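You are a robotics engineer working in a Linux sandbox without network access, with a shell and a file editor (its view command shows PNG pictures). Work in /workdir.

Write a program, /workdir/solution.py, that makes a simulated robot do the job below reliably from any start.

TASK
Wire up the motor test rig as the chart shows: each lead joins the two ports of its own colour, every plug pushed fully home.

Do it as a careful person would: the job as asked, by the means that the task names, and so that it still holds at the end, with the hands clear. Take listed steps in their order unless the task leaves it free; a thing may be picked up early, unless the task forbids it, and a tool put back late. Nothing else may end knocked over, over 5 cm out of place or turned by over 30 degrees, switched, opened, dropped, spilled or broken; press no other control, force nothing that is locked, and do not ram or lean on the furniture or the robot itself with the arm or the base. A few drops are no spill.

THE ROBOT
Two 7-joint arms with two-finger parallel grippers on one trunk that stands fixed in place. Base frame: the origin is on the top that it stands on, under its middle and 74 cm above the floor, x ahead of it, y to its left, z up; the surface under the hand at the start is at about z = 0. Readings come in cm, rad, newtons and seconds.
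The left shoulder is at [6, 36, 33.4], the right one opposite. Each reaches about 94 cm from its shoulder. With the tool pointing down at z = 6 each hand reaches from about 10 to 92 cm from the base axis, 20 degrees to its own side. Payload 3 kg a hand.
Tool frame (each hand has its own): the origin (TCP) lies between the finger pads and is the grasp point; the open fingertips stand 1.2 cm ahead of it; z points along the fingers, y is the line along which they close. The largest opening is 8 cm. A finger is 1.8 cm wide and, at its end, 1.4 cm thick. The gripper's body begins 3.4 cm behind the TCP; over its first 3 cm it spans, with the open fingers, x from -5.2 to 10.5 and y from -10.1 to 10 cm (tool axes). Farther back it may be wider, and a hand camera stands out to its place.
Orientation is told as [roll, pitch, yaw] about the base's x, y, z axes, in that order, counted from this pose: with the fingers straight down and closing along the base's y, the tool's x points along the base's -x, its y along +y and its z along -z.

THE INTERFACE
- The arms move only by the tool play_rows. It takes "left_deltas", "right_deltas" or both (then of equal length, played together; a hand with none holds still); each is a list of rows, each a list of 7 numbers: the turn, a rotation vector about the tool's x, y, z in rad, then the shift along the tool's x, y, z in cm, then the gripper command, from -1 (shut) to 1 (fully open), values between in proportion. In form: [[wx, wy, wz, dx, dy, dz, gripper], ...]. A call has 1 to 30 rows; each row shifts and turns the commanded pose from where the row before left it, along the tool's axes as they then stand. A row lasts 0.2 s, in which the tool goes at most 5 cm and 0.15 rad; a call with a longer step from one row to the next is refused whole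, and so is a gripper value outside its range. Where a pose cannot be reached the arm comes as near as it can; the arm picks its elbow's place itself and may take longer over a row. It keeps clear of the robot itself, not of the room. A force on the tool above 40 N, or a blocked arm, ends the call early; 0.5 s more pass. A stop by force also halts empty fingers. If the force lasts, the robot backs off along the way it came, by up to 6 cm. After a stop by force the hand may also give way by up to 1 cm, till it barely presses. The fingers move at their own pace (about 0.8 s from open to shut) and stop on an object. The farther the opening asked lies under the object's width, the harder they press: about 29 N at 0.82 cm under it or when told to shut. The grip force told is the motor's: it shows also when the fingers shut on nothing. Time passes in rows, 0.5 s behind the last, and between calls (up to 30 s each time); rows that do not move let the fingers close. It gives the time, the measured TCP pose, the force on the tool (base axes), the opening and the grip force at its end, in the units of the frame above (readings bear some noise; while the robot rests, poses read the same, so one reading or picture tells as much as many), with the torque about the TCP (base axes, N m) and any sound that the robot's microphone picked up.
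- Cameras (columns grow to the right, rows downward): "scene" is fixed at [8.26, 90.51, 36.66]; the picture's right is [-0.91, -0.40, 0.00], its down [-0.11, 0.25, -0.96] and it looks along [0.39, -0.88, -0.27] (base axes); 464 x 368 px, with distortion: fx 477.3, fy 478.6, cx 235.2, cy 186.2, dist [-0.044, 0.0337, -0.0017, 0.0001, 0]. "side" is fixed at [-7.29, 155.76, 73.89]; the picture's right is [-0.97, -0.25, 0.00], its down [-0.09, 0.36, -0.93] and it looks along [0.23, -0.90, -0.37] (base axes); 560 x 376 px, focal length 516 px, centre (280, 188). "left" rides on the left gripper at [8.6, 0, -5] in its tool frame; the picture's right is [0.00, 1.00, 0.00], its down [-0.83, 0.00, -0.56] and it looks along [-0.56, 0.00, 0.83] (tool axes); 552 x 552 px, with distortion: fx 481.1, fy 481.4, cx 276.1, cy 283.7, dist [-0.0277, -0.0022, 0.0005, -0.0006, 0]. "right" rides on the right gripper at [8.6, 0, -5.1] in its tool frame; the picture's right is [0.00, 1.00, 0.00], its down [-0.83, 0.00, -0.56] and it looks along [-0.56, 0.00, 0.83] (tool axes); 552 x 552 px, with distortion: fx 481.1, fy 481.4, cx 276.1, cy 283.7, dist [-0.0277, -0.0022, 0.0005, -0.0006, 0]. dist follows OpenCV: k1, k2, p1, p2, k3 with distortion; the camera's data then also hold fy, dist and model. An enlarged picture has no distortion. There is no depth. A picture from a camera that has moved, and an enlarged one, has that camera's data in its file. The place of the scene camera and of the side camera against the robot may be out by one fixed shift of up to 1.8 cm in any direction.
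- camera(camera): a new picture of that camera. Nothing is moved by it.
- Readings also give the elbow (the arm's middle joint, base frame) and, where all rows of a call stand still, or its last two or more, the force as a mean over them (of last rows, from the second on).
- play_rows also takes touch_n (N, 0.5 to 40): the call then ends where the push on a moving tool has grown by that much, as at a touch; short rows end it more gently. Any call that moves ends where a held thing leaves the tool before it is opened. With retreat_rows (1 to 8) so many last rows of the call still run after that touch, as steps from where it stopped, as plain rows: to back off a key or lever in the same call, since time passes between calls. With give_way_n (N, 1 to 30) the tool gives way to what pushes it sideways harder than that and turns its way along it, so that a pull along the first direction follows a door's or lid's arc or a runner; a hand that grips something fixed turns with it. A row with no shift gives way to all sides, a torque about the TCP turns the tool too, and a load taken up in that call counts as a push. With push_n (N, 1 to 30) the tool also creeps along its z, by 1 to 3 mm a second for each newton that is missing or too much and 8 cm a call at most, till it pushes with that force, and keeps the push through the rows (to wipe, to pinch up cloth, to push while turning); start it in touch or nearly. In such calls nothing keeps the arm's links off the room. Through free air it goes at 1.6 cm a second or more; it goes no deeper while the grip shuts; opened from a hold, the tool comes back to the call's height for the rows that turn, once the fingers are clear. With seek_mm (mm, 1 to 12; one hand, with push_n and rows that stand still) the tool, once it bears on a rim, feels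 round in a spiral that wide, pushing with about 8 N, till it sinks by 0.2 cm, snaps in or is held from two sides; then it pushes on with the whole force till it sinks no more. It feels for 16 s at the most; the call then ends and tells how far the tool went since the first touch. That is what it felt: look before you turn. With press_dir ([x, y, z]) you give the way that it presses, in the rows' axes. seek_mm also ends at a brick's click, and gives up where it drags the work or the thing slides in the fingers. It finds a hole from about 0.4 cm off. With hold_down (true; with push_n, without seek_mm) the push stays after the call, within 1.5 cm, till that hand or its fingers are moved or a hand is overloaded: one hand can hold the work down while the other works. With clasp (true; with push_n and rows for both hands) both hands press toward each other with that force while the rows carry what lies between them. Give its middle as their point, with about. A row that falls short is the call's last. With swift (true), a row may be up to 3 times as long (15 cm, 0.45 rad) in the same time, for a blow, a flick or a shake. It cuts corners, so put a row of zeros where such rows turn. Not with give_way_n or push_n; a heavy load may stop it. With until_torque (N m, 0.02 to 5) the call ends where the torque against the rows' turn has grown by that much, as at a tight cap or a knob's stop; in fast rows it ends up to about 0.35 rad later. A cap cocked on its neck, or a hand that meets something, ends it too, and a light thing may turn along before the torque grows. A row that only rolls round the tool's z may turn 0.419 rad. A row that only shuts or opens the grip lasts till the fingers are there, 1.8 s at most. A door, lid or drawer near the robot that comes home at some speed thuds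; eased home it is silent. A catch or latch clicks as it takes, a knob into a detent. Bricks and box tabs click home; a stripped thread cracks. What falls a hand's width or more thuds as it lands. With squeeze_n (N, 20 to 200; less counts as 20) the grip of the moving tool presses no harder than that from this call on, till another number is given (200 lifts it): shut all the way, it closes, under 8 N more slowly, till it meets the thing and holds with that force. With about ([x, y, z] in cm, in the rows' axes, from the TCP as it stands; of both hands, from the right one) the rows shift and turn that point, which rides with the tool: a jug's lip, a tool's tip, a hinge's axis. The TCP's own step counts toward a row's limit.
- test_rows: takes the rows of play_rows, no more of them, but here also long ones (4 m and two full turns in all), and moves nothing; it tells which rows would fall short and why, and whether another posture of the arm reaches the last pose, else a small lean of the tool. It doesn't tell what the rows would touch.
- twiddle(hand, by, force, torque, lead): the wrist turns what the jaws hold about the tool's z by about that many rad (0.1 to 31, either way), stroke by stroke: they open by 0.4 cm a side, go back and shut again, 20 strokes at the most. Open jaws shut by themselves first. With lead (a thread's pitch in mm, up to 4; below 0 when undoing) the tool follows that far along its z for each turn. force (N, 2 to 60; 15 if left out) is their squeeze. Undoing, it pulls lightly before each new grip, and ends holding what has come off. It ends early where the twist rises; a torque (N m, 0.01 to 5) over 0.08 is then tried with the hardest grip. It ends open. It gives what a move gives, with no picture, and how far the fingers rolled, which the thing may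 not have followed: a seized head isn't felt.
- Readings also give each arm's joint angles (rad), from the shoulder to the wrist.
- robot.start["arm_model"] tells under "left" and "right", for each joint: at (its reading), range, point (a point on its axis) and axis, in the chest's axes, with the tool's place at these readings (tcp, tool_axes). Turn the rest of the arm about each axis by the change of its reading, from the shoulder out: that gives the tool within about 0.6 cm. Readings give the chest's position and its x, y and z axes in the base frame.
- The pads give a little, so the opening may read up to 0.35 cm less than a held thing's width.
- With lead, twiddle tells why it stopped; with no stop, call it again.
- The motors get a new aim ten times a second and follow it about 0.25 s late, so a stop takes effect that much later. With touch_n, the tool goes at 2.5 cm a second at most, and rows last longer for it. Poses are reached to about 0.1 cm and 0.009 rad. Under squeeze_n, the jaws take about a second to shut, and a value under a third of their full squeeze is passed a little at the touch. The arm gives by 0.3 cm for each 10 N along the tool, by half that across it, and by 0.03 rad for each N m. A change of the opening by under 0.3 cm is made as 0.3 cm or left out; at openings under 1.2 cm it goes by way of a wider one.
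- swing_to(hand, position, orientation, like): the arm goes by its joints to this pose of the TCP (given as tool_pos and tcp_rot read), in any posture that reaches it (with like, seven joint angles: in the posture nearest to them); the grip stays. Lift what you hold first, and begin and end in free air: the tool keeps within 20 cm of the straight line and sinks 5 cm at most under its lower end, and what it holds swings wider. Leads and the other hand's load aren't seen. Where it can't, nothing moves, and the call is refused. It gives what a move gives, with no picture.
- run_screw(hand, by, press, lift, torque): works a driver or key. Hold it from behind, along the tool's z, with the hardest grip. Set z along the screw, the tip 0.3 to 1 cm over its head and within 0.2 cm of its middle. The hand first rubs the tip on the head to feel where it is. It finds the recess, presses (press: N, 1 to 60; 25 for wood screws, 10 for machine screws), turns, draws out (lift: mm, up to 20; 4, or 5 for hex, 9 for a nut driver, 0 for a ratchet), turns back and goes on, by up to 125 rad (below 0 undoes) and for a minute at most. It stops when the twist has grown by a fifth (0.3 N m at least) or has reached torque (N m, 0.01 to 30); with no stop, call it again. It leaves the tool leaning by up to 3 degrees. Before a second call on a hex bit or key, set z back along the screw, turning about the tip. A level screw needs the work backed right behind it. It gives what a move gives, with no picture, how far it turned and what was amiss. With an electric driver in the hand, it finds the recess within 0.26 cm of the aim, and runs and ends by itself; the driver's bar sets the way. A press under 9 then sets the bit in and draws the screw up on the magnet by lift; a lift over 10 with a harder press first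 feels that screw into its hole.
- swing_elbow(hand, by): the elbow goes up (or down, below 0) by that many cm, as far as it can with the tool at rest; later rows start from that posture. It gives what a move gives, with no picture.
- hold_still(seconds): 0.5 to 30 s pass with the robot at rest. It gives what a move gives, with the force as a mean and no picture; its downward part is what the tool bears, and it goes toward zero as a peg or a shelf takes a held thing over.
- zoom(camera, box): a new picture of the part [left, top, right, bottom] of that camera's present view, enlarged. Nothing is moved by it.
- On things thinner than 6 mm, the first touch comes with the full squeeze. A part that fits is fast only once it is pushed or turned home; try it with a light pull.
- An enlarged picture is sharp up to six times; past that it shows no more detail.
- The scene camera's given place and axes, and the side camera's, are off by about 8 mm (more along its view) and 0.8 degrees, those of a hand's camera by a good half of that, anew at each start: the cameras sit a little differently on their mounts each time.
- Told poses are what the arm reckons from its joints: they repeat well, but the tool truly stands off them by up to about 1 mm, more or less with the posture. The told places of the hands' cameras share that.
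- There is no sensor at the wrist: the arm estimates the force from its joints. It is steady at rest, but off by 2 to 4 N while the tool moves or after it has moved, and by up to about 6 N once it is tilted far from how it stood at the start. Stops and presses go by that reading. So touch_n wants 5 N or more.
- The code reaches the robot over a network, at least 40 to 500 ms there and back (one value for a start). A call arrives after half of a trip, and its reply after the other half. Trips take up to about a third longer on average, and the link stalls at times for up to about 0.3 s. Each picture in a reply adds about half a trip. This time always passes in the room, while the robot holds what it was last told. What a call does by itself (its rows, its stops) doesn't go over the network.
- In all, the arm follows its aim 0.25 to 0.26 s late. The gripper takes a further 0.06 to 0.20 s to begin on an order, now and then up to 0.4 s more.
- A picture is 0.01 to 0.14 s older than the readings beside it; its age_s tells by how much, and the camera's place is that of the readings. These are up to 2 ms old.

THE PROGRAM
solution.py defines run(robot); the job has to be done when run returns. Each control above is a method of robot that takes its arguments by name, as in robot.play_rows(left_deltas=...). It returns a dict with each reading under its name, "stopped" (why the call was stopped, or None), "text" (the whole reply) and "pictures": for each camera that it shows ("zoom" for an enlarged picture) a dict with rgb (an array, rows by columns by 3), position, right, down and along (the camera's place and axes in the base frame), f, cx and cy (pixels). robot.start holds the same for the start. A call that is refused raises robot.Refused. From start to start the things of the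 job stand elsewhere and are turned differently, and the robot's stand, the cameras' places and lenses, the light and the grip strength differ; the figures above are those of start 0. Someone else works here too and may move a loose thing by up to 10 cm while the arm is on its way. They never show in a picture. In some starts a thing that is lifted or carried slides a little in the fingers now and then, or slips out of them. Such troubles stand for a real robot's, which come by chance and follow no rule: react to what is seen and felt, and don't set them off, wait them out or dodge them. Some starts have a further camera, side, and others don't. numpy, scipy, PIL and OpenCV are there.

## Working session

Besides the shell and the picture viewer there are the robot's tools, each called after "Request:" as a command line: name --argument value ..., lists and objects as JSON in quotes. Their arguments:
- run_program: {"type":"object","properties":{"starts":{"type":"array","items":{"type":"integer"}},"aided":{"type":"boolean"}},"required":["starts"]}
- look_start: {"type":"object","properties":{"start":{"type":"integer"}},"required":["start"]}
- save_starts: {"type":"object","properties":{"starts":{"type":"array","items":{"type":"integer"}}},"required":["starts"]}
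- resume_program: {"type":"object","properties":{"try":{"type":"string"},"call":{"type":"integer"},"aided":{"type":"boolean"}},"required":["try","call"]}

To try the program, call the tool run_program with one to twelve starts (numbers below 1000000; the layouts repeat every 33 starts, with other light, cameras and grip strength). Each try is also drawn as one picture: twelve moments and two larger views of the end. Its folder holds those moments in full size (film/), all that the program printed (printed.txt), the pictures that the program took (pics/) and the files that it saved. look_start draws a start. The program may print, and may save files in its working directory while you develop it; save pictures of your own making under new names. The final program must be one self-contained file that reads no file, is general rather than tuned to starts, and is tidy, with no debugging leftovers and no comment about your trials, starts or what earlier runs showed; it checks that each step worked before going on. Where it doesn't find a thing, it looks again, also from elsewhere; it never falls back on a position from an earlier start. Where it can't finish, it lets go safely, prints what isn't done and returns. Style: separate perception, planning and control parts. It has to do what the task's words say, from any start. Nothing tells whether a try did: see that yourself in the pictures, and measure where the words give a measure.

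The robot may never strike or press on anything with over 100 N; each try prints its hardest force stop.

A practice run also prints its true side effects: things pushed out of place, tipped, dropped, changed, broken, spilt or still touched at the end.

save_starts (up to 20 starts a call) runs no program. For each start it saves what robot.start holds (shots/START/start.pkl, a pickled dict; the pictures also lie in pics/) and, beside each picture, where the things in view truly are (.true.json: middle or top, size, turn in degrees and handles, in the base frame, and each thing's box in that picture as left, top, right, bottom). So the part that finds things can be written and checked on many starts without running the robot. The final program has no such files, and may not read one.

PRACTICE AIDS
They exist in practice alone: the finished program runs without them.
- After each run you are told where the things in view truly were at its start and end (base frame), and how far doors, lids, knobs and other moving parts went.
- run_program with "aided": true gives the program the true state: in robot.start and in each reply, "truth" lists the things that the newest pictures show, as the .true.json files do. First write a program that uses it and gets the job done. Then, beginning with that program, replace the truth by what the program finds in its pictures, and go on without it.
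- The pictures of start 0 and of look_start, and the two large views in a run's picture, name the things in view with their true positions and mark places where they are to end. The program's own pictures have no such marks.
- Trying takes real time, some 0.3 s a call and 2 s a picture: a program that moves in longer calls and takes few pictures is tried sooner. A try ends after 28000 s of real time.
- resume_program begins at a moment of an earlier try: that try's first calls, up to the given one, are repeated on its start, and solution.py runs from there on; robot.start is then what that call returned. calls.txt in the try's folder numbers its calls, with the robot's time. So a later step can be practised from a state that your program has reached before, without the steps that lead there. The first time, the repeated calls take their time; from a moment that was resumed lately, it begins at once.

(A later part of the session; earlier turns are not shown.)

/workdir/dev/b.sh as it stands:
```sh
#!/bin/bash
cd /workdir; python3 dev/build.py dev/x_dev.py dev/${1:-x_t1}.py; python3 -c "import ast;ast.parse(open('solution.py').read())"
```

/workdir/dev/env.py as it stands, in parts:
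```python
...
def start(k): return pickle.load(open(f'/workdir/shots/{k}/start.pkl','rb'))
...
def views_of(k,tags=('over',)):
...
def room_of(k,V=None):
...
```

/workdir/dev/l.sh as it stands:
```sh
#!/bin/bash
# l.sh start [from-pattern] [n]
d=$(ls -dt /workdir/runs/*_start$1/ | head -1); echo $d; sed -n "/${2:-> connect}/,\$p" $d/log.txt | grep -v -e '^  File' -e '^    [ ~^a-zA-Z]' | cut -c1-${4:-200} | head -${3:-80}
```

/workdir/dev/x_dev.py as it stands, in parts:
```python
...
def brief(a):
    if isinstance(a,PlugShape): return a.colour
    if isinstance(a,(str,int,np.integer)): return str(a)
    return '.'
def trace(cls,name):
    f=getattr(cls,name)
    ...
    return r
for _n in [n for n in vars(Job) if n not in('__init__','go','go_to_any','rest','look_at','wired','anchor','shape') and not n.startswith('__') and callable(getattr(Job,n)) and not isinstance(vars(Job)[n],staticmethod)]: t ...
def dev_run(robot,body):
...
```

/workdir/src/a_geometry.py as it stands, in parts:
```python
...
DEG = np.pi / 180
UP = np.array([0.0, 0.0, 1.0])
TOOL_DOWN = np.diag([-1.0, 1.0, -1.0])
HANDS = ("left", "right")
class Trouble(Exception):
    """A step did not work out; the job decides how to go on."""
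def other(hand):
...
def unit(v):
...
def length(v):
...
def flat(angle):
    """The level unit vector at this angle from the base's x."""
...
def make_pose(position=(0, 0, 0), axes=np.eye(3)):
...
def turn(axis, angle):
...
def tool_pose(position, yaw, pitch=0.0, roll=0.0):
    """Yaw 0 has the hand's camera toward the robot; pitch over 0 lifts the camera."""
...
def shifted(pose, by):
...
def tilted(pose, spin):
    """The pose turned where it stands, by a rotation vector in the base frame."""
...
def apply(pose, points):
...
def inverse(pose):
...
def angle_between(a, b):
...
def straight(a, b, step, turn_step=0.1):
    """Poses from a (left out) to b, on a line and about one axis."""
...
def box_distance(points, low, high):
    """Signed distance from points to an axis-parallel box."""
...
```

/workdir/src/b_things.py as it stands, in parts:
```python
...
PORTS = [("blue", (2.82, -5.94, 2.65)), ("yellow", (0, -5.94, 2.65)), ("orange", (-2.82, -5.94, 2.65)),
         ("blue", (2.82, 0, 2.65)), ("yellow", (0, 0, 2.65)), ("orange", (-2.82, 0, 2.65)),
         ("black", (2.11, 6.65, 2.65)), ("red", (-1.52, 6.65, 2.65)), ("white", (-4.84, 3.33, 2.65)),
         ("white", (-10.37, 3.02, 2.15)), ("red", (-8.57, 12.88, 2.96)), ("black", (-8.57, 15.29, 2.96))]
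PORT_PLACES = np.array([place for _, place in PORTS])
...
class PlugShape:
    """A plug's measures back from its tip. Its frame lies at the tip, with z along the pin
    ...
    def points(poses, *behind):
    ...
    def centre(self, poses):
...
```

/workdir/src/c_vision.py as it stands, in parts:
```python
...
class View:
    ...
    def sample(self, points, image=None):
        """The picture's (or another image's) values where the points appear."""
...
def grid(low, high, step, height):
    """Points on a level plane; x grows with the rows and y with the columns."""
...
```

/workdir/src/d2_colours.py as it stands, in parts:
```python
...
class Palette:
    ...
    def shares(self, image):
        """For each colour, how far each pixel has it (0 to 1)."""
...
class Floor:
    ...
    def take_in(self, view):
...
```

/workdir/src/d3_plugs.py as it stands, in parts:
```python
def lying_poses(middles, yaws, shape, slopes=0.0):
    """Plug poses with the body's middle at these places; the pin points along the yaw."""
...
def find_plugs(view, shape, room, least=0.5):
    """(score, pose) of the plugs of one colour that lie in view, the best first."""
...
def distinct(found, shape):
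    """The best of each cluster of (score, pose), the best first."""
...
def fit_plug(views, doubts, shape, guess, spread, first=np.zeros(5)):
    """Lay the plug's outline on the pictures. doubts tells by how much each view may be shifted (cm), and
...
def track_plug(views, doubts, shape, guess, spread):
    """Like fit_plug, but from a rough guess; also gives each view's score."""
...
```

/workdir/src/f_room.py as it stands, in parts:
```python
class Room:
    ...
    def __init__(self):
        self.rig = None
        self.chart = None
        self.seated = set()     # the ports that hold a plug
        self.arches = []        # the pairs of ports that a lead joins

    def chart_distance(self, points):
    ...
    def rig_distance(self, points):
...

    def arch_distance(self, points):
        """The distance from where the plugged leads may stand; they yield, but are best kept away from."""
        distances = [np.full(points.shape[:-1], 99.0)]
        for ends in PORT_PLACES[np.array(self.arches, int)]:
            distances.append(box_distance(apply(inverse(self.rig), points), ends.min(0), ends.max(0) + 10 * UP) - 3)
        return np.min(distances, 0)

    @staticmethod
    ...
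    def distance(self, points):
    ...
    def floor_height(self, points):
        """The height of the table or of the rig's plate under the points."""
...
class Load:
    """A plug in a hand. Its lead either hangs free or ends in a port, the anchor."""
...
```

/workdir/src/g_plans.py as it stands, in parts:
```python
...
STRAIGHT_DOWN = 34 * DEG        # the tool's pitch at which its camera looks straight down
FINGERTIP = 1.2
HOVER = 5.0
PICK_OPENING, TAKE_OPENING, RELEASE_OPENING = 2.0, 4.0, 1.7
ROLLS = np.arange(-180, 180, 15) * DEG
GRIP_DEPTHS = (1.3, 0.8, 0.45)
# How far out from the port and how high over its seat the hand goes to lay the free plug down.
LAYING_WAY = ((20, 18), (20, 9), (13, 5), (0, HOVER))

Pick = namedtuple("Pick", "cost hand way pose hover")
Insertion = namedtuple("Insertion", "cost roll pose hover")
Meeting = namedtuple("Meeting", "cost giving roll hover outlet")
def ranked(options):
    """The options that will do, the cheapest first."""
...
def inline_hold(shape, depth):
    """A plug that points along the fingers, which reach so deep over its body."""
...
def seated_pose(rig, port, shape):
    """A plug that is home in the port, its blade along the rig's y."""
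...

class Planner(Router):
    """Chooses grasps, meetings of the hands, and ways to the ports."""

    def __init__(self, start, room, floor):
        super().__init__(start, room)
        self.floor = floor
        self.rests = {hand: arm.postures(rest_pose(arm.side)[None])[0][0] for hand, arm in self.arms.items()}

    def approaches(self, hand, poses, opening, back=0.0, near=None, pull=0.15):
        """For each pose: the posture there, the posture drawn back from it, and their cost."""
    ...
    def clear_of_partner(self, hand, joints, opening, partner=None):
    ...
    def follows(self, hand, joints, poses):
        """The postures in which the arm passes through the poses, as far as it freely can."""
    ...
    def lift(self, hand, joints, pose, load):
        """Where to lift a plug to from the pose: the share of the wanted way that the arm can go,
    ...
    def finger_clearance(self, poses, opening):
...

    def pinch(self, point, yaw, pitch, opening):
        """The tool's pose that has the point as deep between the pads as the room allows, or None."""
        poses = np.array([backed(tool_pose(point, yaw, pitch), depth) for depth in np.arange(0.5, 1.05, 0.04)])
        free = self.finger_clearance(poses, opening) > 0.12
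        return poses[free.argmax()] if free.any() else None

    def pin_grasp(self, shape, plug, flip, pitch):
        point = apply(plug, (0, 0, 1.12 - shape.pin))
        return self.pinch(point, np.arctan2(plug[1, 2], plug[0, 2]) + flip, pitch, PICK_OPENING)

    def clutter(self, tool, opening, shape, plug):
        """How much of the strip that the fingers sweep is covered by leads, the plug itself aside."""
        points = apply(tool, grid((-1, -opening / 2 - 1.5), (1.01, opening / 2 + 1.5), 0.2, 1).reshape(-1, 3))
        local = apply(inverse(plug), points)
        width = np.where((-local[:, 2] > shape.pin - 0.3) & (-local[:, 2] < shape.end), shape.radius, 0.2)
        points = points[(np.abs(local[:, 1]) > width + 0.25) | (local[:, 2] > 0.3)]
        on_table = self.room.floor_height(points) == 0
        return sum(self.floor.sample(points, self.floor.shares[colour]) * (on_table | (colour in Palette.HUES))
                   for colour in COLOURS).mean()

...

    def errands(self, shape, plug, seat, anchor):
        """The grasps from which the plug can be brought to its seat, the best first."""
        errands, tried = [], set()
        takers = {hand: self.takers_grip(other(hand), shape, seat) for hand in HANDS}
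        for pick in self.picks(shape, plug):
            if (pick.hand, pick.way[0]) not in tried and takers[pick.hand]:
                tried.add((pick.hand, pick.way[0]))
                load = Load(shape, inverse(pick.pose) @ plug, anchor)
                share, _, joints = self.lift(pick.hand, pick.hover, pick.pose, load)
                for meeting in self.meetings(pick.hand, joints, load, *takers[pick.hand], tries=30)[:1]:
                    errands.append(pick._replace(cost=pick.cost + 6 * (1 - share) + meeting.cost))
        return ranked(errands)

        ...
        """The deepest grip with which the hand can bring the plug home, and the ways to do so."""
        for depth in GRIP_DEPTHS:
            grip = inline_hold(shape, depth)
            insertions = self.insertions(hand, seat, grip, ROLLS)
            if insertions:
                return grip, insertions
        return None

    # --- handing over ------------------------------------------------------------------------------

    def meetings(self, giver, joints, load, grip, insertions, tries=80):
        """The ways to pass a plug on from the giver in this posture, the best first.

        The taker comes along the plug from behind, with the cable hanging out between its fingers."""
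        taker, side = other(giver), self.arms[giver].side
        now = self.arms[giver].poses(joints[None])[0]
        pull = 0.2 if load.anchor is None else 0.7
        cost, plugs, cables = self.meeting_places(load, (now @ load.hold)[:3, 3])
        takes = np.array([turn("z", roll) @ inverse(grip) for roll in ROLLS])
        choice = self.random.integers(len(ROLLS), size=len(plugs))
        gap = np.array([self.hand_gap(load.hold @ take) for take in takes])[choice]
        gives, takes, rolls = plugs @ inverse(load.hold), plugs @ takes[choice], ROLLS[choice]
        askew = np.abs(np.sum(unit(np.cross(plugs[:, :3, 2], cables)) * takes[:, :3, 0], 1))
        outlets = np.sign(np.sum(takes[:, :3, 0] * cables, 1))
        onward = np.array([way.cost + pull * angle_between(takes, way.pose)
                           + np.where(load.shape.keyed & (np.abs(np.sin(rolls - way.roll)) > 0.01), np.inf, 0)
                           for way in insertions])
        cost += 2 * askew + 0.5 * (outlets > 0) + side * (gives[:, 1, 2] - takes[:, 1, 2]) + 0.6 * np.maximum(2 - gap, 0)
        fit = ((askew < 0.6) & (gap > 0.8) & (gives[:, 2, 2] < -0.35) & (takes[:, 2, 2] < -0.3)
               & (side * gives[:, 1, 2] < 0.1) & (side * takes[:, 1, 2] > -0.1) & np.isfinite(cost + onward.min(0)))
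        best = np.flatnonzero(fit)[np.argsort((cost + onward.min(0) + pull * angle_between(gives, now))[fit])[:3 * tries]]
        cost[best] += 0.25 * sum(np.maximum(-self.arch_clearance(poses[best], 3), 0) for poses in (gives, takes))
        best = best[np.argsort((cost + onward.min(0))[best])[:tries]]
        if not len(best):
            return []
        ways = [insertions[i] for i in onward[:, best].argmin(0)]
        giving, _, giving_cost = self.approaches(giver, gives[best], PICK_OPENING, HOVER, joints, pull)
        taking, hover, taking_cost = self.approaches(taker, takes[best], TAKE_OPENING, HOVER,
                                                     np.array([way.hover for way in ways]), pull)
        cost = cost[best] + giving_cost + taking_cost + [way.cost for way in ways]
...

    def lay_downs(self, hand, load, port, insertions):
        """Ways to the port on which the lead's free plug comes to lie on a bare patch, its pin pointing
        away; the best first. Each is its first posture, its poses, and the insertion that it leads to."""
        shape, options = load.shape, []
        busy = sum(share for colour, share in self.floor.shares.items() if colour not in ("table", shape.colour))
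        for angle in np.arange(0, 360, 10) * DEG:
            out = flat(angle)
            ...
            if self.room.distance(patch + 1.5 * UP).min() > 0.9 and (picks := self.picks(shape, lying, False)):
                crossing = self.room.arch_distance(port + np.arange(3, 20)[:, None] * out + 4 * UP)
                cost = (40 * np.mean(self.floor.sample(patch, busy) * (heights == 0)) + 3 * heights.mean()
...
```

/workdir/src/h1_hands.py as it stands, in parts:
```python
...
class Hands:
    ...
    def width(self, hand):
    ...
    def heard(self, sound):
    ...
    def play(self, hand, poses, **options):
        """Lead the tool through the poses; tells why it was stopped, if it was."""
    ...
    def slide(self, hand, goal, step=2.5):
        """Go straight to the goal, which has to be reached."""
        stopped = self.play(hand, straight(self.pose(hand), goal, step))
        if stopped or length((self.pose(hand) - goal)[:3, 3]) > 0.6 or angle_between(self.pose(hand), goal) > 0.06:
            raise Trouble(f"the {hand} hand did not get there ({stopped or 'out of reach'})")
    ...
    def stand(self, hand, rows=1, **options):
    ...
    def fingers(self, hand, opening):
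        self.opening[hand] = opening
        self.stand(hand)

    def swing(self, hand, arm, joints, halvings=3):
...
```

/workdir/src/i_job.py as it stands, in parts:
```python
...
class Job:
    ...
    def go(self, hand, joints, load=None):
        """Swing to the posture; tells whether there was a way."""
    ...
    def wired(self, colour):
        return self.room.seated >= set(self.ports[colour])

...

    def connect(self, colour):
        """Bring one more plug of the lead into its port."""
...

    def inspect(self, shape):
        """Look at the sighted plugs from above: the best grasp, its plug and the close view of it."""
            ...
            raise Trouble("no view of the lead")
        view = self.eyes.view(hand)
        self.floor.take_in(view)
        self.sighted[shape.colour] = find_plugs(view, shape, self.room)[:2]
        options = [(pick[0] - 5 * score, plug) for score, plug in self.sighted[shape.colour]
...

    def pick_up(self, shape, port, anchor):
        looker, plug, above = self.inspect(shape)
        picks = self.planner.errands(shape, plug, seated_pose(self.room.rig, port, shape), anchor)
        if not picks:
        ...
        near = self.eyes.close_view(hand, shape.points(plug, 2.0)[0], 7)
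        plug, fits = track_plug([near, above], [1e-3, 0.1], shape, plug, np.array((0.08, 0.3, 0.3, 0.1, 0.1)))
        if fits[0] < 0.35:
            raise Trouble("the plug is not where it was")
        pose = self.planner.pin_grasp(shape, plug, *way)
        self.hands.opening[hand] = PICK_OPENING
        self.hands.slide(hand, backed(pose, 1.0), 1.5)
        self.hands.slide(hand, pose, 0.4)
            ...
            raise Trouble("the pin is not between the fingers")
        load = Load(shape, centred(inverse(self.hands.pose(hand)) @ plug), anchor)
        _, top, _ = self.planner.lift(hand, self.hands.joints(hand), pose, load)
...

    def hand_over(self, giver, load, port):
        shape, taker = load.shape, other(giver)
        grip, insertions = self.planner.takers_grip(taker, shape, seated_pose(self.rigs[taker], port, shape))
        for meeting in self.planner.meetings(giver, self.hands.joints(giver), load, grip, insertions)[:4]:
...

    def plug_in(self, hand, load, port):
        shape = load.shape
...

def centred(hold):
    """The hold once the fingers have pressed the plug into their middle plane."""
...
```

```bash
cd /workdir && dev/l.sh 0 "> connect" 70 170;  dev/l.sh 1 "> plug_in" 16 170
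```

```text
/workdir/runs/030_start0/
> connect orange cpu 9
> pick_up orange 2 . cpu 9
> inspect orange cpu 9
   #48 t71 swin r [ 33.67 -20.91  31.88] [15 15 37] w 8.0 F [ 2. -0. -0.]   
   #49 t73 swin r [ 26.84 -14.    25.6 ] [ 0 34  0] w 8.0 F [ 1. -0. -1.]   
   #50 camera {'camera': 'right'}
   #51 zoom {'camera': 'right', 'box': [185, 188, 324, 328]}
   fit 0 orange [ 20.52 -15.05   0.55] slope 0 moved [0.   0.01 0.24] [0.   0.02] fits [0.92] | err [-0.08  0.15 -0.05] 90
   #52 t77 swin r [ 36.53 -27.31  36.86] [12  3 58] w 8.0 F [ 1. -0. -1.]   
   #53 t79 swin r [ 37.01 -37.03  44.02] [ 0  0 90] w 8.0 F [ 1. -0. -1.]   
   #54 t80 play l [37.03 36.97 44.01] [  0   0 -90] w 3.5 F [ 1. -1.  1.]   
   #55 t82 swin l [39.58  0.75 23.14] [  1   1 -66] w 3.5 F [1. 1. 3.]   
   #56 t84 swin l [ 19.19 -13.44   6.29] [  0   0 -53] w 3.5 F [2. 1. 3.]   
   #57 zoom {'camera': 'left', 'box': [180, 246, 412, 478]}
   fit 1 orange [ 20.46 -15.13   0.59] slope 1 moved [ 0.03 -0.1  -0.03] [ 0.02 -0.01] fits [0.8  0.91] | err [-0.14  0.07 -0.01] 90
   #58 t86 play l [ 19.22 -13.46   2.38] [  0   0 -52] w 2.0 F [ 0. -0.  3.]   
   #59 t87 play l [ 19.13 -13.47   1.35] [  0   0 -52] w 2.0 F [1. 0. 1.]   
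   #60 t88 play l [ 19.16 -13.44   1.36] [  0   0 -52] w 0.25 F [ 0. -0.  2.]   
   #61 t89 play l [ 19.16 -13.48   4.39] [  0   0 -52] w 0.25 F [ 1. -1.  0.]   
   #62 t92 play l [ 20.5  -14.98  25.87] [  0   0 -52] w 0.25 F [ 1.  0. -0.]   
> hand_over left . 2 cpu 11
   #63 t94 swin l [ 23.23 -16.15  25.19] [ -8 -11 -46] w 0.25 F [-0.  1.  2.]   
   #64 t95 swin l [ 28.48 -18.47  23.9 ] [-17 -29 -39] w 0.25 F [-1. -0.  2.]   
   #65 t96 play r [ 37.05 -37.03  43.99] [ 0  0 90] w 4.0 F [ 1. -1. -1.]   
   #66 t99 swin r [ 35.94 -28.23  31.99] [35 22 26] w 4.0 F [ 1. -1. -1.]   
   #67 t100 swin r [ 34.48 -23.51  27.29] [ 24  59 -12] w 4.0 F [ 0. -1. -3.]   
   #68 zoom {'camera': 'right', 'box': [156, 194, 386, 425]}
   fit 2 orange [ 30.09 -20.    24.31] slope -30 moved [ 0.05  0.   -0.03] [-0.03  0.01] fits [0.69] | err [-0.11 -0.    0.01] 62
   #69 t102 play r [ 30.99 -20.78  24.98] [ 23  58 -13] w 4.0 F [ 2. -2. -2.]   
   #70 t103 play r [ 31.02 -20.8   25.  ] [ 23  58 -13] w 1.08 F [ 3. -0. -2.]   
   #71 t104 play l [ 28.45 -18.47  23.9 ] [-17 -28 -39] w 2.97 F [-0.  1.  1.]   
   #72 t106 play l [ 27.63 -15.84  28.15] [-17 -29 -39] w 2.97 F [ 1. -0.  0.]   
   #73 t108 swin l [44.88 17.14 38.91] [  8 -10 -75] w 2.97 F [ 1. -2. -0.]   
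   #74 t110 swin l [36.99 37.01 44.04] [  0   0 -90] w 2.97 F [ 2. -1.  2.]   
> measure_hold right orange . cpu 12
   #75 zoom {'camera': 'right', 'box': [164, 308, 381, 525]}
   fit 3 orange [ 30.12 -20.    24.32] slope -27 moved [-0.03  0.06 -0.04] [0.04 0.  ] fits [0.82] | err [0.02 0.1  0.02] 62
> plug_in right . 2 cpu 12
> lay_down right . . . cpu 12
   #76 t112 swin r [23.47 -9.75 23.86] [44 23 39] w 1.08 F [ 2. -1. -3.]   
   #77 t114 swin r [15.93  1.3  22.97] [ 39 -14  84] w 1.08 F [ 1. -1. -1.]   
   #78 t116 play r [16.02  1.17 13.92] [12 -7 89] w 1.08 F [ 1. -1. -1.]   
   #79 t118 play r [22.6  -1.09 10.04] [ 0 -2 90] w 1.08 F [ 0. -0. -0.]   
   #80 t121 play r [34.78 -5.71  9.89] [ 0 -2 90] w 1.08 F [-0.  0. -0.]   
   #81 t122 play r [34.78 -5.48  6.77] [ 0 -2 90] w 1.08 F [ 0. -0.  0.]   
   #82 t127 play r [34.87 -5.47  4.86] [ 0 -2 90] w 1.06 F [ 1. -0.  1.] {'push_n': 22, 'seek_mm': 4} stopped in row 2 (right hand): it sank and bears again, or is held f
   #83 t128 play r [34.86 -5.47  4.85] [ 0 -2 90] w 1.75 F [ 1. -0.  0.]   
   #84 t129 play r [34.85 -5.48 18.93] [ 0 -2 90] w 1.75 F [ 1.  1. -0.]   
   #85 t132 swin r [ 36.99 -37.04  43.99] [ 0  0 90] w 1.75 F [ 0. -0. -1.]   
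> connect orange cpu 13
> pick_up orange 5 . cpu 13
> inspect orange cpu 13
   #86 t134 swin r [ 36.87 -16.34  34.96] [16  7 47] w 1.75 F [ 1. -1. -1.]   
   #87 t136 swin r [24.07 -0.04 25.09] [ 0 34  0] w 1.75 F [ 2. -0. -2.]   
   #88 camera {'camera': 'right'}
   #89 zoom {'camera': 'right', 'box': [249, 277, 390, 418]}
   fit 4 orange [23.99  3.14  0.55] slope 0 moved [0.   0.02 0.16] [0.   0.02] fits [0.71] | err [-0.01  0.24 -0.75] 58
   #90 t140 swin r [ 37.03 -16.75  35.24] [15  6 48] w 1.75 F [ 0.  0. -2.]   
   #91 t142 swin r [ 36.95 -37.01  44.04] [ 0  0 90] w 1.75 F [ 1.  2. -1.]   
   #92 t143 play l [37.03 36.98 44.03] [  0   0 -90] w 3.45 F [ 1. -1.  0.]   
   #93 t146 swin l [37.7  11.19 24.52] [-11  -2 -46] w 3.45 F [2. 3. 3.]   
   #94 t148 swin l [21.91  2.98  6.34] [0 0 5] w 3.45 F [2. 0. 2.]   
   #95 zoom {'camera': 'left', 'box': [177, 246, 408, 477]}
   fit 5 orange [24.49  2.97  0.67] slope -26 moved [ 0.24 -0.22 -0.45] [-0.45  0.03] fits [0.66 0.72] | err [ 0.49  0.07 -0.63] 58
Traceback (most recent call last):
TypeError: 'NoneType' object is not subscriptable
/workdir/runs/030_start1/
> plug_in right . 2 cpu 11
> lay_down right . . . cpu 12
   #75 t112 swin r [ 23.98 -10.57  23.8 ] [44 25 36] w 1.1 F [1. 0. 1.]   
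   #76 t114 swin r [17.93 -1.49 23.1 ] [42 -7 72] w 1.1 F [ 1. -0.  1.]   
   #77 t115 swin r [16.15  1.08 22.89] [ 39 -16  83] w 1.1 F [ 2. -1. -0.]   
   #78 t117 play r [16.2   1.   13.84] [12 -8 89] w 1.1 F [1. 0. 2.]   
   #79 t119 play r [22.77 -1.31  9.96] [ 0 -4 91] w 1.1 F [1. 2. 1.]   
   #80 t122 play r [35.05 -5.9   9.85] [ 0 -4 90] w 1.06 F [-0.  1. -1.]   
   #81 t123 play r [34.99 -5.77  6.75] [ 0 -3 90] w 1.06 F [ 2. -0.  0.]   
   #82 t127 play r [34.91 -5.64  4.96] [ 0 -3 90] w 1.04 F [1. 1. 3.] {'push_n': 22, 'seek_mm': 4} stopped in row 2 (right hand): it sank and bears again, or is held from
   #83 t128 play r [34.91 -5.65  4.96] [ 0 -3 90] w 1.75 F [ 2. -0.  2.]   
   #84 t130 play r [34.88 -5.66 18.98] [ 0 -3 90] w 1.75 F [ 1.  1. -1.]   
   #85 t132 swin r [ 36.96 -37.03  43.99] [ 0  0 90] w 1.75 F [ 1. -0. -1.]   
> connect orange cpu 12
> pick_up orange 5 . cpu 12
> inspect orange cpu 12
```

View /workdir/runs/030_start1/film.png

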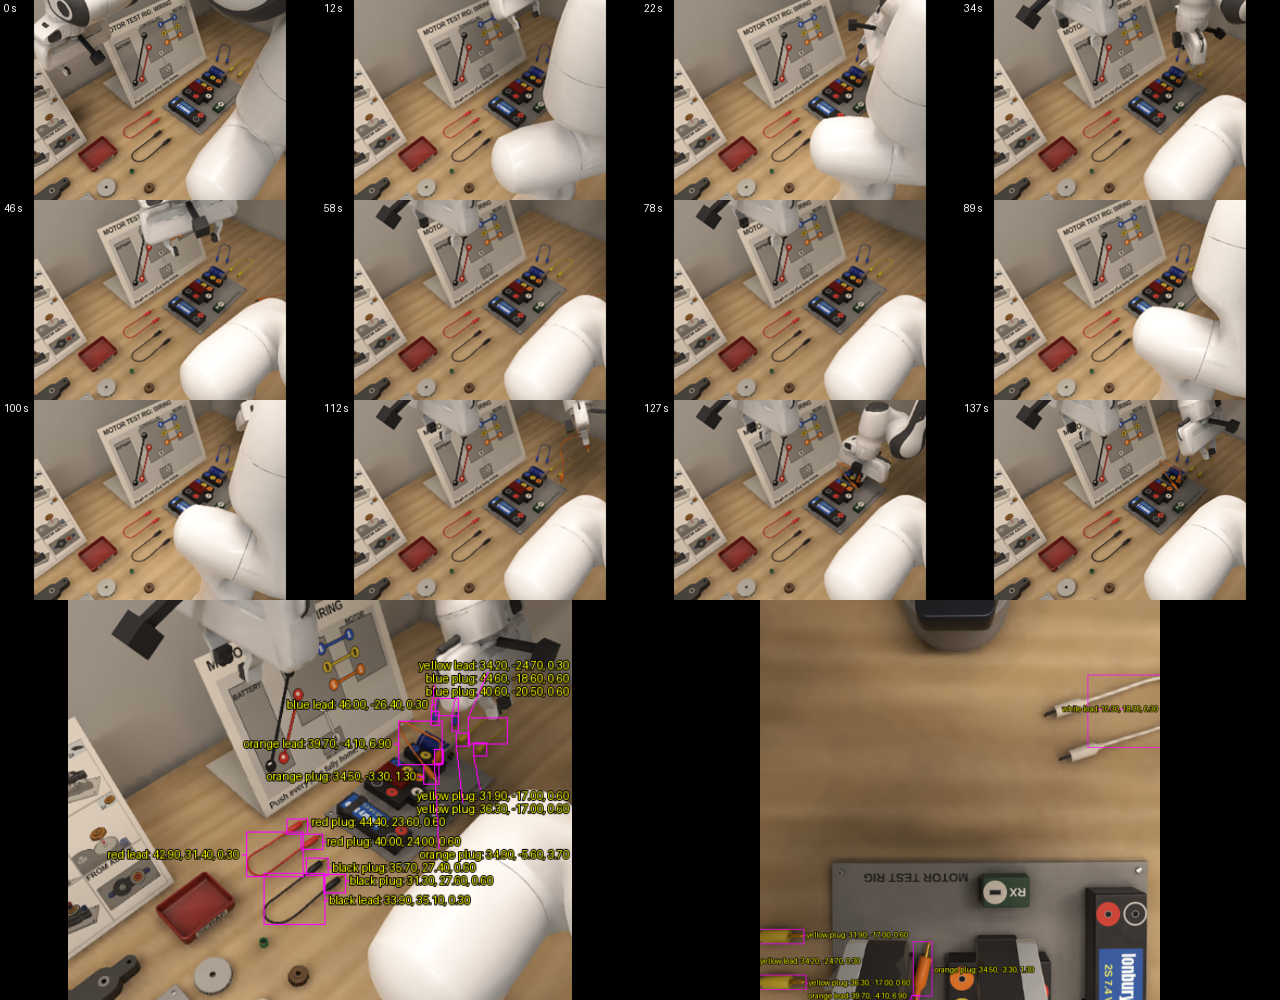

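```bash
cd /workdir && ls runs/030_start0/pics | tail -5; ls runs/030_start2/pics | tail -3; python3 - <<'E'
import cv2,glob,numpy as np
ims=[]
for p in (sorted(glob.glob('runs/030_start0/pics/*right.png'))[-1],sorted(glob.glob('runs/030_start0/pics/*zoom.png'))[-1],sorted(glob.glob('runs/030_start2/pics/*.png'))[-1]):
    ims.append(cv2.resize(cv2.imread(p),(500,500)))
a=np.hstack(ims)
f=sorted(glob.glob('runs/030_start0/film/*.png'))[8:]
print(f)
b=np.hstack([cv2.resize(cv2.imread(p)[100:330,230:430],(375,431),interpolation=cv2.INTER_CUBIC) for p in f])
cv2.imwrite('dev/a.png',np.vstack([a,b]))
E
```

```text
109_right.png
110_zoom.json
110_zoom.png
117_zoom.json
117_zoom.png
091_zoom.png
108_right.json
108_right.png
['runs/030_start0/film/08_108s.png', 'runs/030_start0/film/09_121s.png', 'runs/030_start0/film/10_136s.png', 'runs/030_start0/film/11_148s.png']
```

View /workdir/dev/a.png

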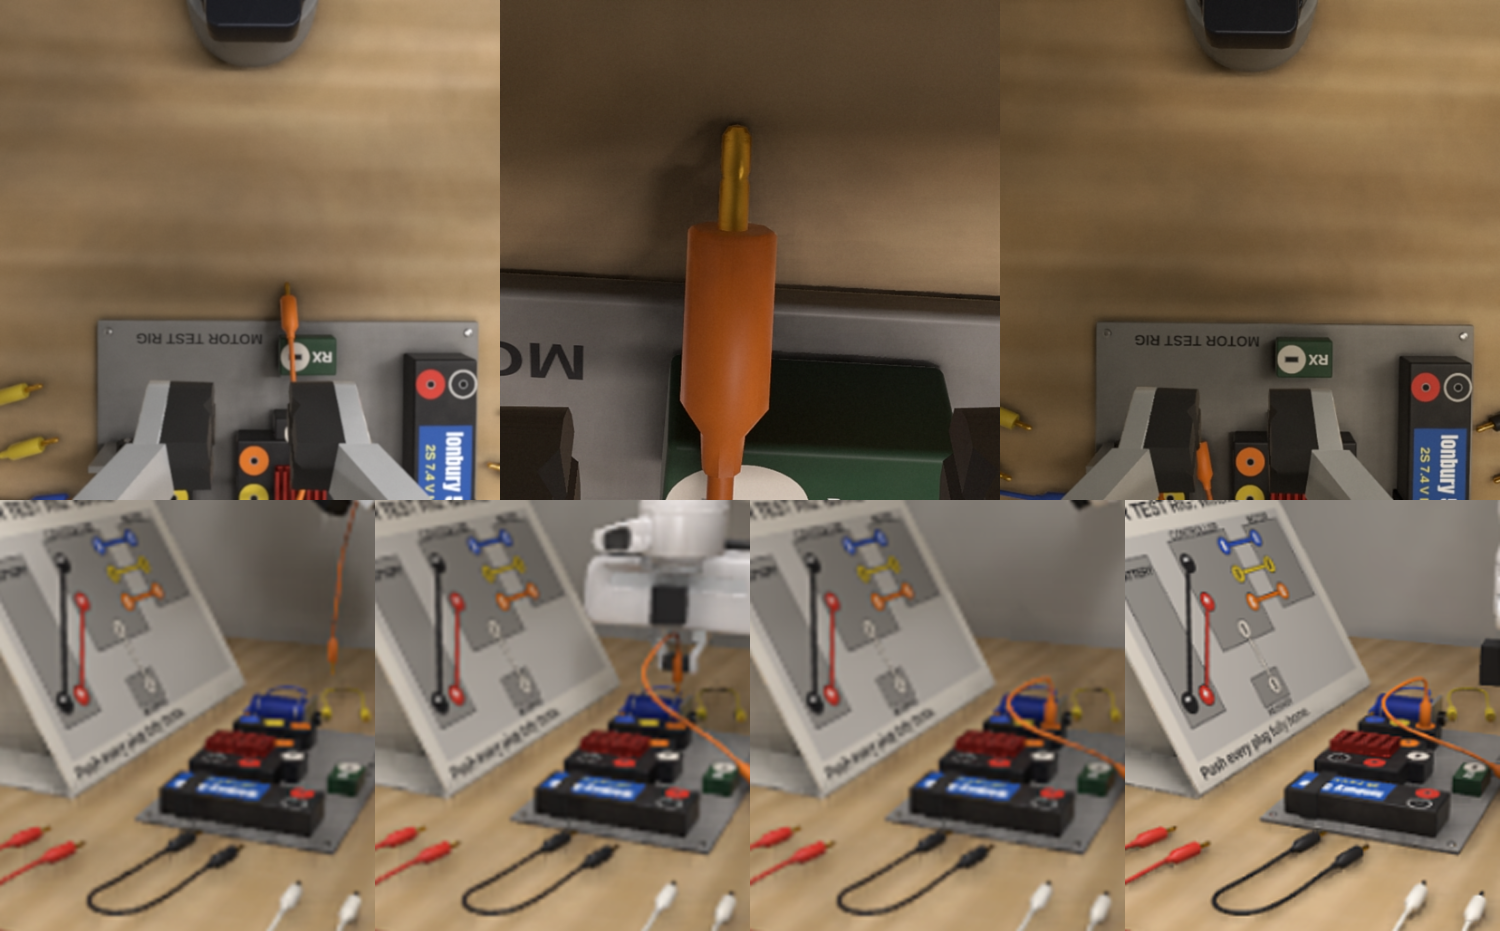

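```bash
cd /workdir && python3 - <<'E'
def sub(path,a,b):
    s=open(path).read(); assert s.count(a)==1,(path,a); open(path,'w').write(s.replace(a,b))
sub('src/f_room.py','''        self.seated = set()     # the ports that hold a plug
        self.arches = []        # the pairs of ports that a lead joins
''','''        self.seated = {}        # the ports that hold a plug: the direction in which its cable leaves
        self.loops = []         # the pairs of ports that a lead joins
''')
sub('src/f_room.py','''    def arch_distance(self, points):
        """The distance from where the plugged leads may stand; they yield, but are best kept away from."""
        distances = [np.full(points.shape[:-1], 99.0)]
        for ends in PORT_PLACES[np.array(self.arches, int)]:
            distances.append(box_distance(apply(inverse(self.rig), points), ends.min(0), ends.max(0) + 10 * UP) - 3)
        return np.min(distances, 0)
''','''    def port(self, index):
        return apply(self.rig, PORT_PLACES[index])

    def loop_distance(self, points):
        """The distance from where the plugged leads may stand; they yield, but are best kept away from."""
        distances = [np.full(points.shape[:-1], 99.0)]
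        for ports in self.loops:
            corners = np.array([self.port(port) + far * self.seated[port] for port in ports for far in (0, 6)])
            distances.append(box_distance(points, corners.min(0), corners.max(0) + 5 * UP) - 2)
        return np.min(distances, 0)
''')
s=open('src/f_room.py').read()
s=s.replace('arch_distance','loop_distance').replace('arch_clearance','loop_clearance')
open('src/f_room.py','w').write(s)
s=open('src/g_plans.py').read()
s=s.replace('arch_distance','loop_distance').replace('arch_clearance','loop_clearance')
s=s.replace('LAYING_WAY = ((20, 18), (20, 9), (13, 5), (0, HOVER))','LAYING_WAY = ((21, 18), (17, 14), (9, 8), (0, HOVER))\nBEARINGS = np.array([flat(angle) for angle in np.arange(0, 360, 10) * DEG])')
s=s.replace('Insertion = namedtuple("Insertion", "cost roll pose hover")','Insertion = namedtuple("Insertion", "cost roll pose hover outlet")')
s=s.replace('Pick = namedtuple(','''# An errand brings a plug to a port. Either the lead's other plug is home at the anchor, or
# layings has the cost of laying that plug down at each of the bearings from the port.
Errand = namedtuple("Errand", "shape port anchor layings")
Pick = namedtuple(''',1)
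a=s.index('    def pinch('); b=s.index('    def clutter(')
s=s[:a]+'''    def pin_grasp(self, shape, plug, flip, pitch):
        """The tool's pose that has the pads beside the pin, just clear of the plug's body and as deep
        as the room allows, or None."""
        pose = tool_pose(apply(plug, (0, 0, -shape.pin)), np.arctan2(plug[1, 2], plug[0, 2]) + flip, pitch)
        along, _, down = plug[:3, 2] @ pose[:3, :3]
        aside = np.sign(along) * (PAD / 2 + 0.22 + shape.radius * abs(down))
        poses = np.array([pose @ make_pose((aside, 0, 0.7 * shape.pin * down - depth))
                          for depth in np.arange(0.5, 1.09, 0.04)])
        free = self.finger_clearance(poses, PICK_OPENING) > 0.12
        return poses[free.argmax()] if free.any() else None

'''+s[b:]
s=s.replace('FINGERTIP = 1.2\n','FINGERTIP, PAD = 1.2, 1.8\n')
a=s.index('    def errands('); b=s.index('    # --- handing over')
s=s[:a]+'''    def useful_picks(self, errand, plug):
        """The grasps from which the plug can be brought to its port, the best first."""
        picks, tried = [], set()
        takers = {hand: self.takers_grip(other(hand), errand) for hand in HANDS}
        for pick in self.picks(errand.shape, plug):
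            if (pick.hand, pick.way[0]) not in tried and takers[pick.hand]:
                tried.add((pick.hand, pick.way[0]))
                load = Load(errand.shape, inverse(pick.pose) @ plug, errand.anchor)
                share, _, joints = self.lift(pick.hand, pick.hover, pick.pose, load)
                for meeting in self.meetings(pick.hand, joints, load, *takers[pick.hand], tries=30)[:1]:
                    picks.append(pick._replace(cost=pick.cost + 6 * (1 - share) + meeting.cost))
        return ranked(picks)

    # --- plugging in -------------------------------------------------------------------------------

    def insertions(self, hand, errand, hold, rolls, outlets=(-1, 1), near=None):
        """The ways to push a held plug home, the best first."""
        seat = seated_pose(self.room.rig, errand.port, errand.shape)
        poses = np.array([seat @ turn("z", roll) @ inverse(hold) for roll in rolls])
        fingers = self.finger_clearance(poses, RELEASE_OPENING)
        rolls, poses, fingers = (np.array(column)[fingers > 0.1] for column in (rolls, poses, fingers))
        if not len(poses):
            return []
        joints, hover, cost = self.approaches(hand, poses, RELEASE_OPENING, HOVER, near, turning_cost(errand.anchor))
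        cost[~self.clear_of_partner(hand, joints, RELEASE_OPENING)] = np.inf
        cost += np.maximum(0.5 - fingers, 0)
        return ranked(Insertion(price + self.cable_cost(errand, cable_exit(pose, outlet)), roll, pose, posture, outlet)
                      for price, roll, pose, posture in zip(cost, rolls, poses, hover) for outlet in outlets)

    def cable_cost(self, errand, heading):
        """How bad it is if the cable leaves the port in this direction: it should keep off the open
        ports, and lead toward where the lead's other plug is to be."""
        port = self.room.port(errand.port)
        roots = [port] if errand.anchor is None else [port, (port + errand.anchor) / 2]
        cable = np.array([root + far * heading for root in roots for far in range(2, 8)])
        cost = sum(max(1 - length((cable - self.room.port(index))[:, :2]).min() / 3, 0)
                   for index in range(len(PORTS)) if index != errand.port and index not in self.room.seated)
        if errand.anchor is None:
            return cost + laying_costs(errand, heading).min()
        return cost + max(unit(port - errand.anchor) @ heading, 0)

    def takers_grip(self, hand, errand):
        """The deepest grip with which the hand can bring the plug home well, and the ways to do so."""
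        options = []
        for shallowness, depth in enumerate(GRIP_DEPTHS):
            grip = inline_hold(errand.shape, depth)
            insertions = self.insertions(hand, errand, grip, ROLLS)
            if insertions:
                options.append((insertions[0].cost + 0.8 * shallowness ** 2, grip, insertions))
        return ranked(options)[0][1:] if options else None

'''+s[b:]
s=s.replace("        pull = 0.2 if load.anchor is None else 0.7\n","        pull = turning_cost(load.anchor)\n")
s=s.replace('''        onward = np.array([way.cost + pull * angle_between(takes, way.pose)
                           + np.where(load.shape.keyed & (np.abs(np.sin(rolls - way.roll)) > 0.01), np.inf, 0)
                           for way in insertions])
''','''        onward = np.array([np.where((outlets == way.outlet) & (np.abs(np.sin(rolls - way.roll)) * load.shape.keyed < 0.01),
                                    way.cost + pull * angle_between(takes, way.pose), np.inf) for way in insertions])
''')
s=s.replace('''class Planner(Router):''','''def cable_exit(tool, outlet):
    return unit(outlet * tool[:3, 0] * (1, 1, 0))


def turning_cost(anchor):
    """The cost of each rad that an arm turns with a lead in its hand."""
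    return 0.2 if anchor is None else 0.6


def laying_costs(errand, heading):
    """The cost of each bearing for the free plug if the cable leaves the hand in this direction."""
    return errand.layings + 1.5 * np.arccos(np.clip(BEARINGS @ heading, -1, 1)) ** 2


class Planner(Router):''')
a=s.index('    def lay_downs(')
s=s[:a]+'''    def layings(self, shape, port):
        """For each bearing from the port, the cost of laying the lead's free plug down there."""
        foot, costs = self.room.port(port) * (1, 1, 0), np.full(len(BEARINGS), np.inf)
        busy = sum(share for colour, share in self.floor.shares.items() if colour not in ("table", shape.colour))
        for i, out in enumerate(BEARINGS):
            angle = np.arctan2(out[1], out[0])
            patch = foot + apply(turn("z", angle), grid((12, -3), (24, 3.01), 0.25, 0).reshape(-1, 3))
            plug = lying_poses(foot + 17 * out + shape.radius * UP, [angle], shape)[0]
            if self.room.distance(patch + 1.5 * UP).min() > 0.9 and (picks := self.picks(shape, plug, False)):
                heights, cable = self.room.floor_height(patch), foot + np.arange(7, 20)[:, None] * out + 2 * UP
                costs[i] = (40 * np.mean(self.floor.sample(patch, busy) * (heights == 0)) + 3 * heights.mean()
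                            + 3 * np.mean(1 - self.floor.sample(patch, self.floor.seen)) + 0.5 * picks[0].cost
                            + 0.1 * np.maximum(1 - self.room.rig_distance(cable), 0).sum()
                            + 0.2 * np.maximum(-self.room.loop_distance(cable), 0).sum())
        return costs

    def lay_downs(self, hand, errand, insertions):
        """Ways to the port that draw the lead's free plug over a bare patch till it lies there, the best
        first. Each is its first posture, its poses, and the insertion that it leads to."""
        options = []
        for way in insertions:
            costs = laying_costs(errand, cable_exit(way.pose, way.outlet))
            options += [(way.cost + cost - costs.min(), out, way) for cost, out in zip(costs, BEARINGS)]
        for _, out, way in ranked(options)[:60]:
            for lean in np.array((0, 20, 40)) * DEG:
                poses = [shifted(tilted(way.pose, np.cross(out, UP) * lean * far / 21), far * out + z * UP)
                         for far, z in LAYING_WAY]
                backward = np.concatenate([straight(b, a, 4) for a, b in zip(poses, poses[1:])][::-1])
                postures = self.follows(hand, way.hover, backward)
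                if len(postures) == len(backward):
                    yield postures[-1], poses, way
                    break
'''
open('src/g_plans.py','w').write(s)

s=open('src/i_job.py').read()
s=s.replace('return self.room.seated >= set(self.ports[colour])','return all(port in self.room.seated for port in self.ports[colour])')
a=s.index('    def connect('); b=s.index('    def inspect(')
s=s[:a]+'''    def errand(self, colour):
        shape, (first, second) = PlugShape(colour), sorted(self.ports[colour], key=lambda port: port in self.room.seated)
        if second in self.room.seated:
            return Errand(shape, first, self.room.port(second), None)
        return Errand(shape, first, None, self.planner.layings(shape, first))

    def connect(self, colour):
        """Bring one more plug of the lead into its port."""
        errand = self.errand(colour)
        giver, load = self.pick_up(errand)
        load = self.hand_over(giver, load, errand)
        self.plug_in(other(giver), load, errand)

'''+s[b:]
s=s.replace('''    def pick_up(self, shape, port, anchor):
''','''    def pick_up(self, errand):
        shape = errand.shape
''').replace('self.planner.errands(shape, plug, seated_pose(self.room.rig, port, shape), anchor)','self.planner.useful_picks(errand, plug)')
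s=s.replace('''        plug, fits = track_plug([near, above], [1e-3, 0.1], shape, plug, np.array((0.08, 0.3, 0.3, 0.1, 0.1)))
''','''        plug, fits = locate_resting_plug([near, above], shape, plug, self.room)
''').replace('''        self.hands.opening[hand] = PICK_OPENING
''','''        if pose is None:
            raise Trouble("no room for the fingers")
        self.hands.opening[hand] = PICK_OPENING
''').replace('@ plug), anchor)','@ plug), errand.anchor)')
s=s.replace('def hand_over(self, giver, load, port):','def hand_over(self, giver, load, errand):').replace('self.planner.takers_grip(taker, shape, seated_pose(self.rigs[taker], port, shape))','self.planner.takers_grip(taker, errand)')
a=s.index('    def plug_in('); b=s.index('def centred')
s=s[:a]+'''    def plug_in(self, hand, load, errand):
        shape, self.room.rig = load.shape, self.rigs[hand]
        ways = self.planner.insertions(hand, errand, load.hold, (0, np.pi) if shape.keyed else ROLLS,
                                       [load.outlet], self.hands.joints(hand))
        if load.anchor is None:
            way = self.lay_down(hand, load, errand, ways)
        else:
            way = next((way for way in ways[:4] if self.go(hand, way.hover, load)), None)
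        if way is None:
            raise Trouble("no way to the port")
        tool = way.pose
        self.hands.slide(hand, shifted(tool, (shape.pin + 0.4) * UP), 1.2)
        press = -tool[2, :3]
        self.hands.stand(hand, 2, push_n=22, seek_mm=4, press_dir=press.tolist())
        snapped = self.hands.heard("snap")
        self.hands.fingers(hand, RELEASE_OPENING)
        self.hands.slide(hand, shifted(self.hands.pose(hand), 10 * UP))
        if not snapped:
            raise Trouble("the plug did not snap in")
        self.room.seated[errand.port] = cable_exit(tool, way.outlet)
        if load.anchor is not None:
            self.room.loops.append(self.ports[shape.colour])
        self.rest(hand)

    def lay_down(self, hand, load, errand, ways):
        for first, poses, way in itertools.islice(self.planner.lay_downs(hand, errand, ways), 3):
            if self.go(hand, first, load):
                self.hands.trace(hand, poses[1:], 1.2)
                middle = self.room.port(errand.port) + 16 * unit((poses[0] - way.pose)[:3, 3] * (1, 1, 0))
                self.sighted[load.shape.colour] = [(1, lying_poses(middle * (1, 1, 0), [0], load.shape)[0])]
                return way
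        return None


'''+s[b:]
s=s.replace('''        view = self.eyes.view(hand)
        self.floor.take_in(view)
        self.sighted[shape.colour] = find''','''        self.hands.fingers(hand, 8)
        view = self.eyes.view(hand)
        self.floor.take_in(view)
        self.sighted[shape.colour] = find''')
open('src/i_job.py','w').write(s)
sub('src/h1_hands.py','''        """Go straight to the goal, which has to be reached."""
        stopped = self.play(hand, straight(self.pose(hand), goal, step))
''','''        self.trace(hand, [goal], step)

    def trace(self, hand, corners, step):
        """Go straight from corner to corner; the last has to be reached."""
        legs = [straight(a, b, step) for a, b in zip([self.pose(hand), *corners], corners)]
        stopped, goal = self.play(hand, np.concatenate(legs)), corners[-1]
''')
sub('src/h1_hands.py','''        self.opening[hand] = opening
        self.stand(hand)
''','''        if opening != self.opening[hand] or abs(opening - self.width(hand)) > 0.3:
            self.opening[hand] = opening
            self.stand(hand)
''')
open('src/d3_plugs.py','a').write('''

def locate_resting_plug(views, shape, guess, room):
    """A plug's pose from two views of it; unless they show otherwise, it lies flat."""
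    doubts = [1e-3, 0.1]
    pose, fits = track_plug(views, doubts, shape, guess, np.array((0.7, 0.4, 0.5, 0.12, 0.3)))
    middle = shape.centre(pose)
    rest = room.floor_height(middle) + shape.radius
    if abs(pose[2, 2]) > 0.14 or middle[2] > rest + 0.35:
        return pose, fits
    level = lying_poses((*middle[:2], rest), [np.arctan2(pose[1, 2], pose[0, 2])], shape)[0]
    return fit_plug(views, doubts, shape, level, (0.06, 0.3, 0.3, 0.1, 0.05))
''')
sub('dev/x_dev.py',"'wired','anchor','shape'","'wired','anchor','shape','errand'")
sub('dev/x_dev.py',"    if isinstance(a,PlugShape): return a.colour\n","    if isinstance(a,PlugShape): return a.colour\n    if isinstance(a,Errand): return f'{a.shape.colour}>{a.port}'\n    if isinstance(a,Load): return f'out{a.outlet}'\n")
E
cat > dev/t15.py <<'E'
exec(open('dev/env.py').read())
k=int(sys.argv[1]); V=views_of(k); room,F=room_of(k,V); P=Planner(start(k),room,F)
def eul(p): return (Rotation.from_matrix(p[:3,:3]@TOOL_DOWN).as_euler('xyz')/DEG).round()
def deg(v): return round(np.arctan2(v[1],v[0])/DEG)%360
PP=dict(orange=(2,5),yellow=(1,4),blue=(0,3),red=(10,7),black=(11,6),white=(9,8))
for col in sys.argv[2:] or ('orange','yellow','blue','white','red','black'):
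  port,p2=PP[col]
  sh=PlugShape(col); pl=distinct([p for v in V for p in find_plugs(v,sh,room)],sh)[0][1]; anchor=None
  for pt in (port,p2):
    t=time.time(); er=Errand(sh,pt,anchor,P.layings(sh,pt) if anchor is None else None); E=P.useful_picks(er,pl); print(col,round(time.time()-t,1),pl[:2,3],[(round(float(e.cost),1),e.hand[0],round(e.way[0])) for e in E],end=' ')
    if not E: print('NONE'); break
    e=E[0]; h=e.hand; L=Load(sh,inverse(e.pose)@pl,anchor); sh_,top,q=P.lift(h,e.hover,e.pose,L); grip,ins=P.takers_grip(other(h),er)
    m=P.meetings(h,q,L,grip,ins)[0]; a=P.arms[h].poses(m.giving[None])[0]; b=P.arms[other(h)].poses(m.hover[None])[0]
    print('lift',round(sh_,2),'grip',round(1.2+sh.shoulder-grip[2,3],2),'meet',round(m.cost,1),round(m.roll/DEG),a[:3,3].round(),'out',m.outlet,'dq',abs(m.giving-q).max().round(1),end=' ')
    L2=Load(sh,grip@turn('z',-m.roll if sh.keyed else 0),anchor,m.outlet); W=P.insertions(other(h),er,L2.hold,(0,np.pi) if sh.keyed else ROLLS,[m.outlet],m.hover)
    if anchor is None:
        t=time.time(); f,ps,w=next(P.lay_downs(other(h),er,W)); out=unit((ps[0]-w.pose)[:3,3]*(1,1,0)); print('lay',deg(out),'exit',deg(cable_exit(w.pose,w.outlet)),'dq',abs(f-m.hover).max().round(1))
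        anchor=room.port(pt); pl=lying_poses(anchor*(1,1,0)+17*out+.55*UP,[np.arctan2(out[1],out[0])],sh)[0]
    else:
        w=W[0]; print('exit',deg(cable_exit(w.pose,w.outlet)),'dq',abs(w.hover-m.hover).max().round(1)); room.loops.append([port,p2]); F.shares[col]*=0
    room.seated[pt]=cable_exit(w.pose,w.outlet)
E
python3 dev/t15.py 0 2>&1 | tail -30
```

```text
orange 1.5 [ 19.22 -13.43] [(3.9, 'l', 3), (8.0, 'l', 0), (10.0, 'r', 3)] lift 1.0 grip 1.3 meet 3.2 120 [ 32. -18.  27.] out 1.0 dq 1.4 lay 190 exit 270 dq 1.9
orange 0.7 [15.46 -9.07] [(5.6, 'l', 3), (5.7, 'l', 0)] lift 1.0 grip 1.3 meet 4.6 -180 [26.  1. 16.] out 1.0 dq 1.3 exit 270 dq 1.9
yellow 1.3 [ 30.19 -16.36] [(2.3, 'l', 3), (8.0, 'r', 0)] lift 1.0 grip 0.8 meet 1.8 150 [ 27. -18.  28.] out 1.0 dq 0.9 lay 220 exit 225 dq 2.7
yellow 0.9 [ 22.57 -18.27] [(4.3, 'r', 3), (5.1, 'r', 0), (5.2, 'l', 0)] lift 0.97 grip 1.3 meet 2.6 30 [ 33. -16.  10.] out -1.0 dq 1.5 exit 180 dq 0.8
blue 1.7 [ 39.14 -12.99] [(2.8, 'l', 3), (3.8, 'l', 0), (4.0, 'r', 0), (4.2, 'r', 3)] lift 1.0 grip 0.8 meet 1.9 -180 [ 37. -16.  26.] out 1.0 dq 0.5 lay 240 exit 225 dq 2.3
blue 0.6 [ 30.61 -22.65] [(3.5, 'l', 0), (4.4, 'r', 3)] lift 1.0 grip 1.3 meet 3.7 -30 [40.  0. 14.] out -1.0 dq 2.0 exit 345 dq 0.8
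white 1.5 [21.17 24.9 ] [(3.5, 'r', 3), (4.9, 'r', 0)] lift 0.95 grip 1.3 meet 2.1 30 [28. 27. 26.] out -1.0 dq 1.6 lay 240 exit 240 dq 1.1
white 1.2 [ 17.64 -13.3 ] [(5.1, 'l', 3), (5.2, 'l', 0), (6.5, 'r', 0), (6.9, 'r', 3)] lift 1.0 grip 1.3 meet 5.6 30 [37.  6. 11.] out -1.0 dq 2.5 exit 240 dq 2.2
red 1.5 [48.52 23.05] [(3.1, 'l', 3), (3.8, 'r', 3)] lift 1.0 grip 1.3 meet 3.5 -165 [41. 26. 25.] out 1.0 dq 3.6 lay 230 exit 225 dq 1.2
red 0.9 [16.4  -1.88] [(5.5, 'r', 3), (5.7, 'l', 3), (6.7, 'r', 0)] lift 1.0 grip 1.3 meet 3.7 15 [30.  6. 15.] out -1.0 dq 1.9 exit 60 dq 1.1
black 1.3 [32.05 20.22] [(4.8, 'l', 0)] lift 0.9 grip 1.3 meet 3.0 30 [37. 25. 27.] out -1.0 dq 1.6 lay 90 exit 90 dq 1.4
black 0.6 [29.01 35.17] [(5.4, 'l', 0), (7.0, 'l', 3)] lift 1.0 grip 1.3 meet 6.9 30 [37. 11. 11.] out -1.0 dq 3.5 exit 120 dq 0.9
```

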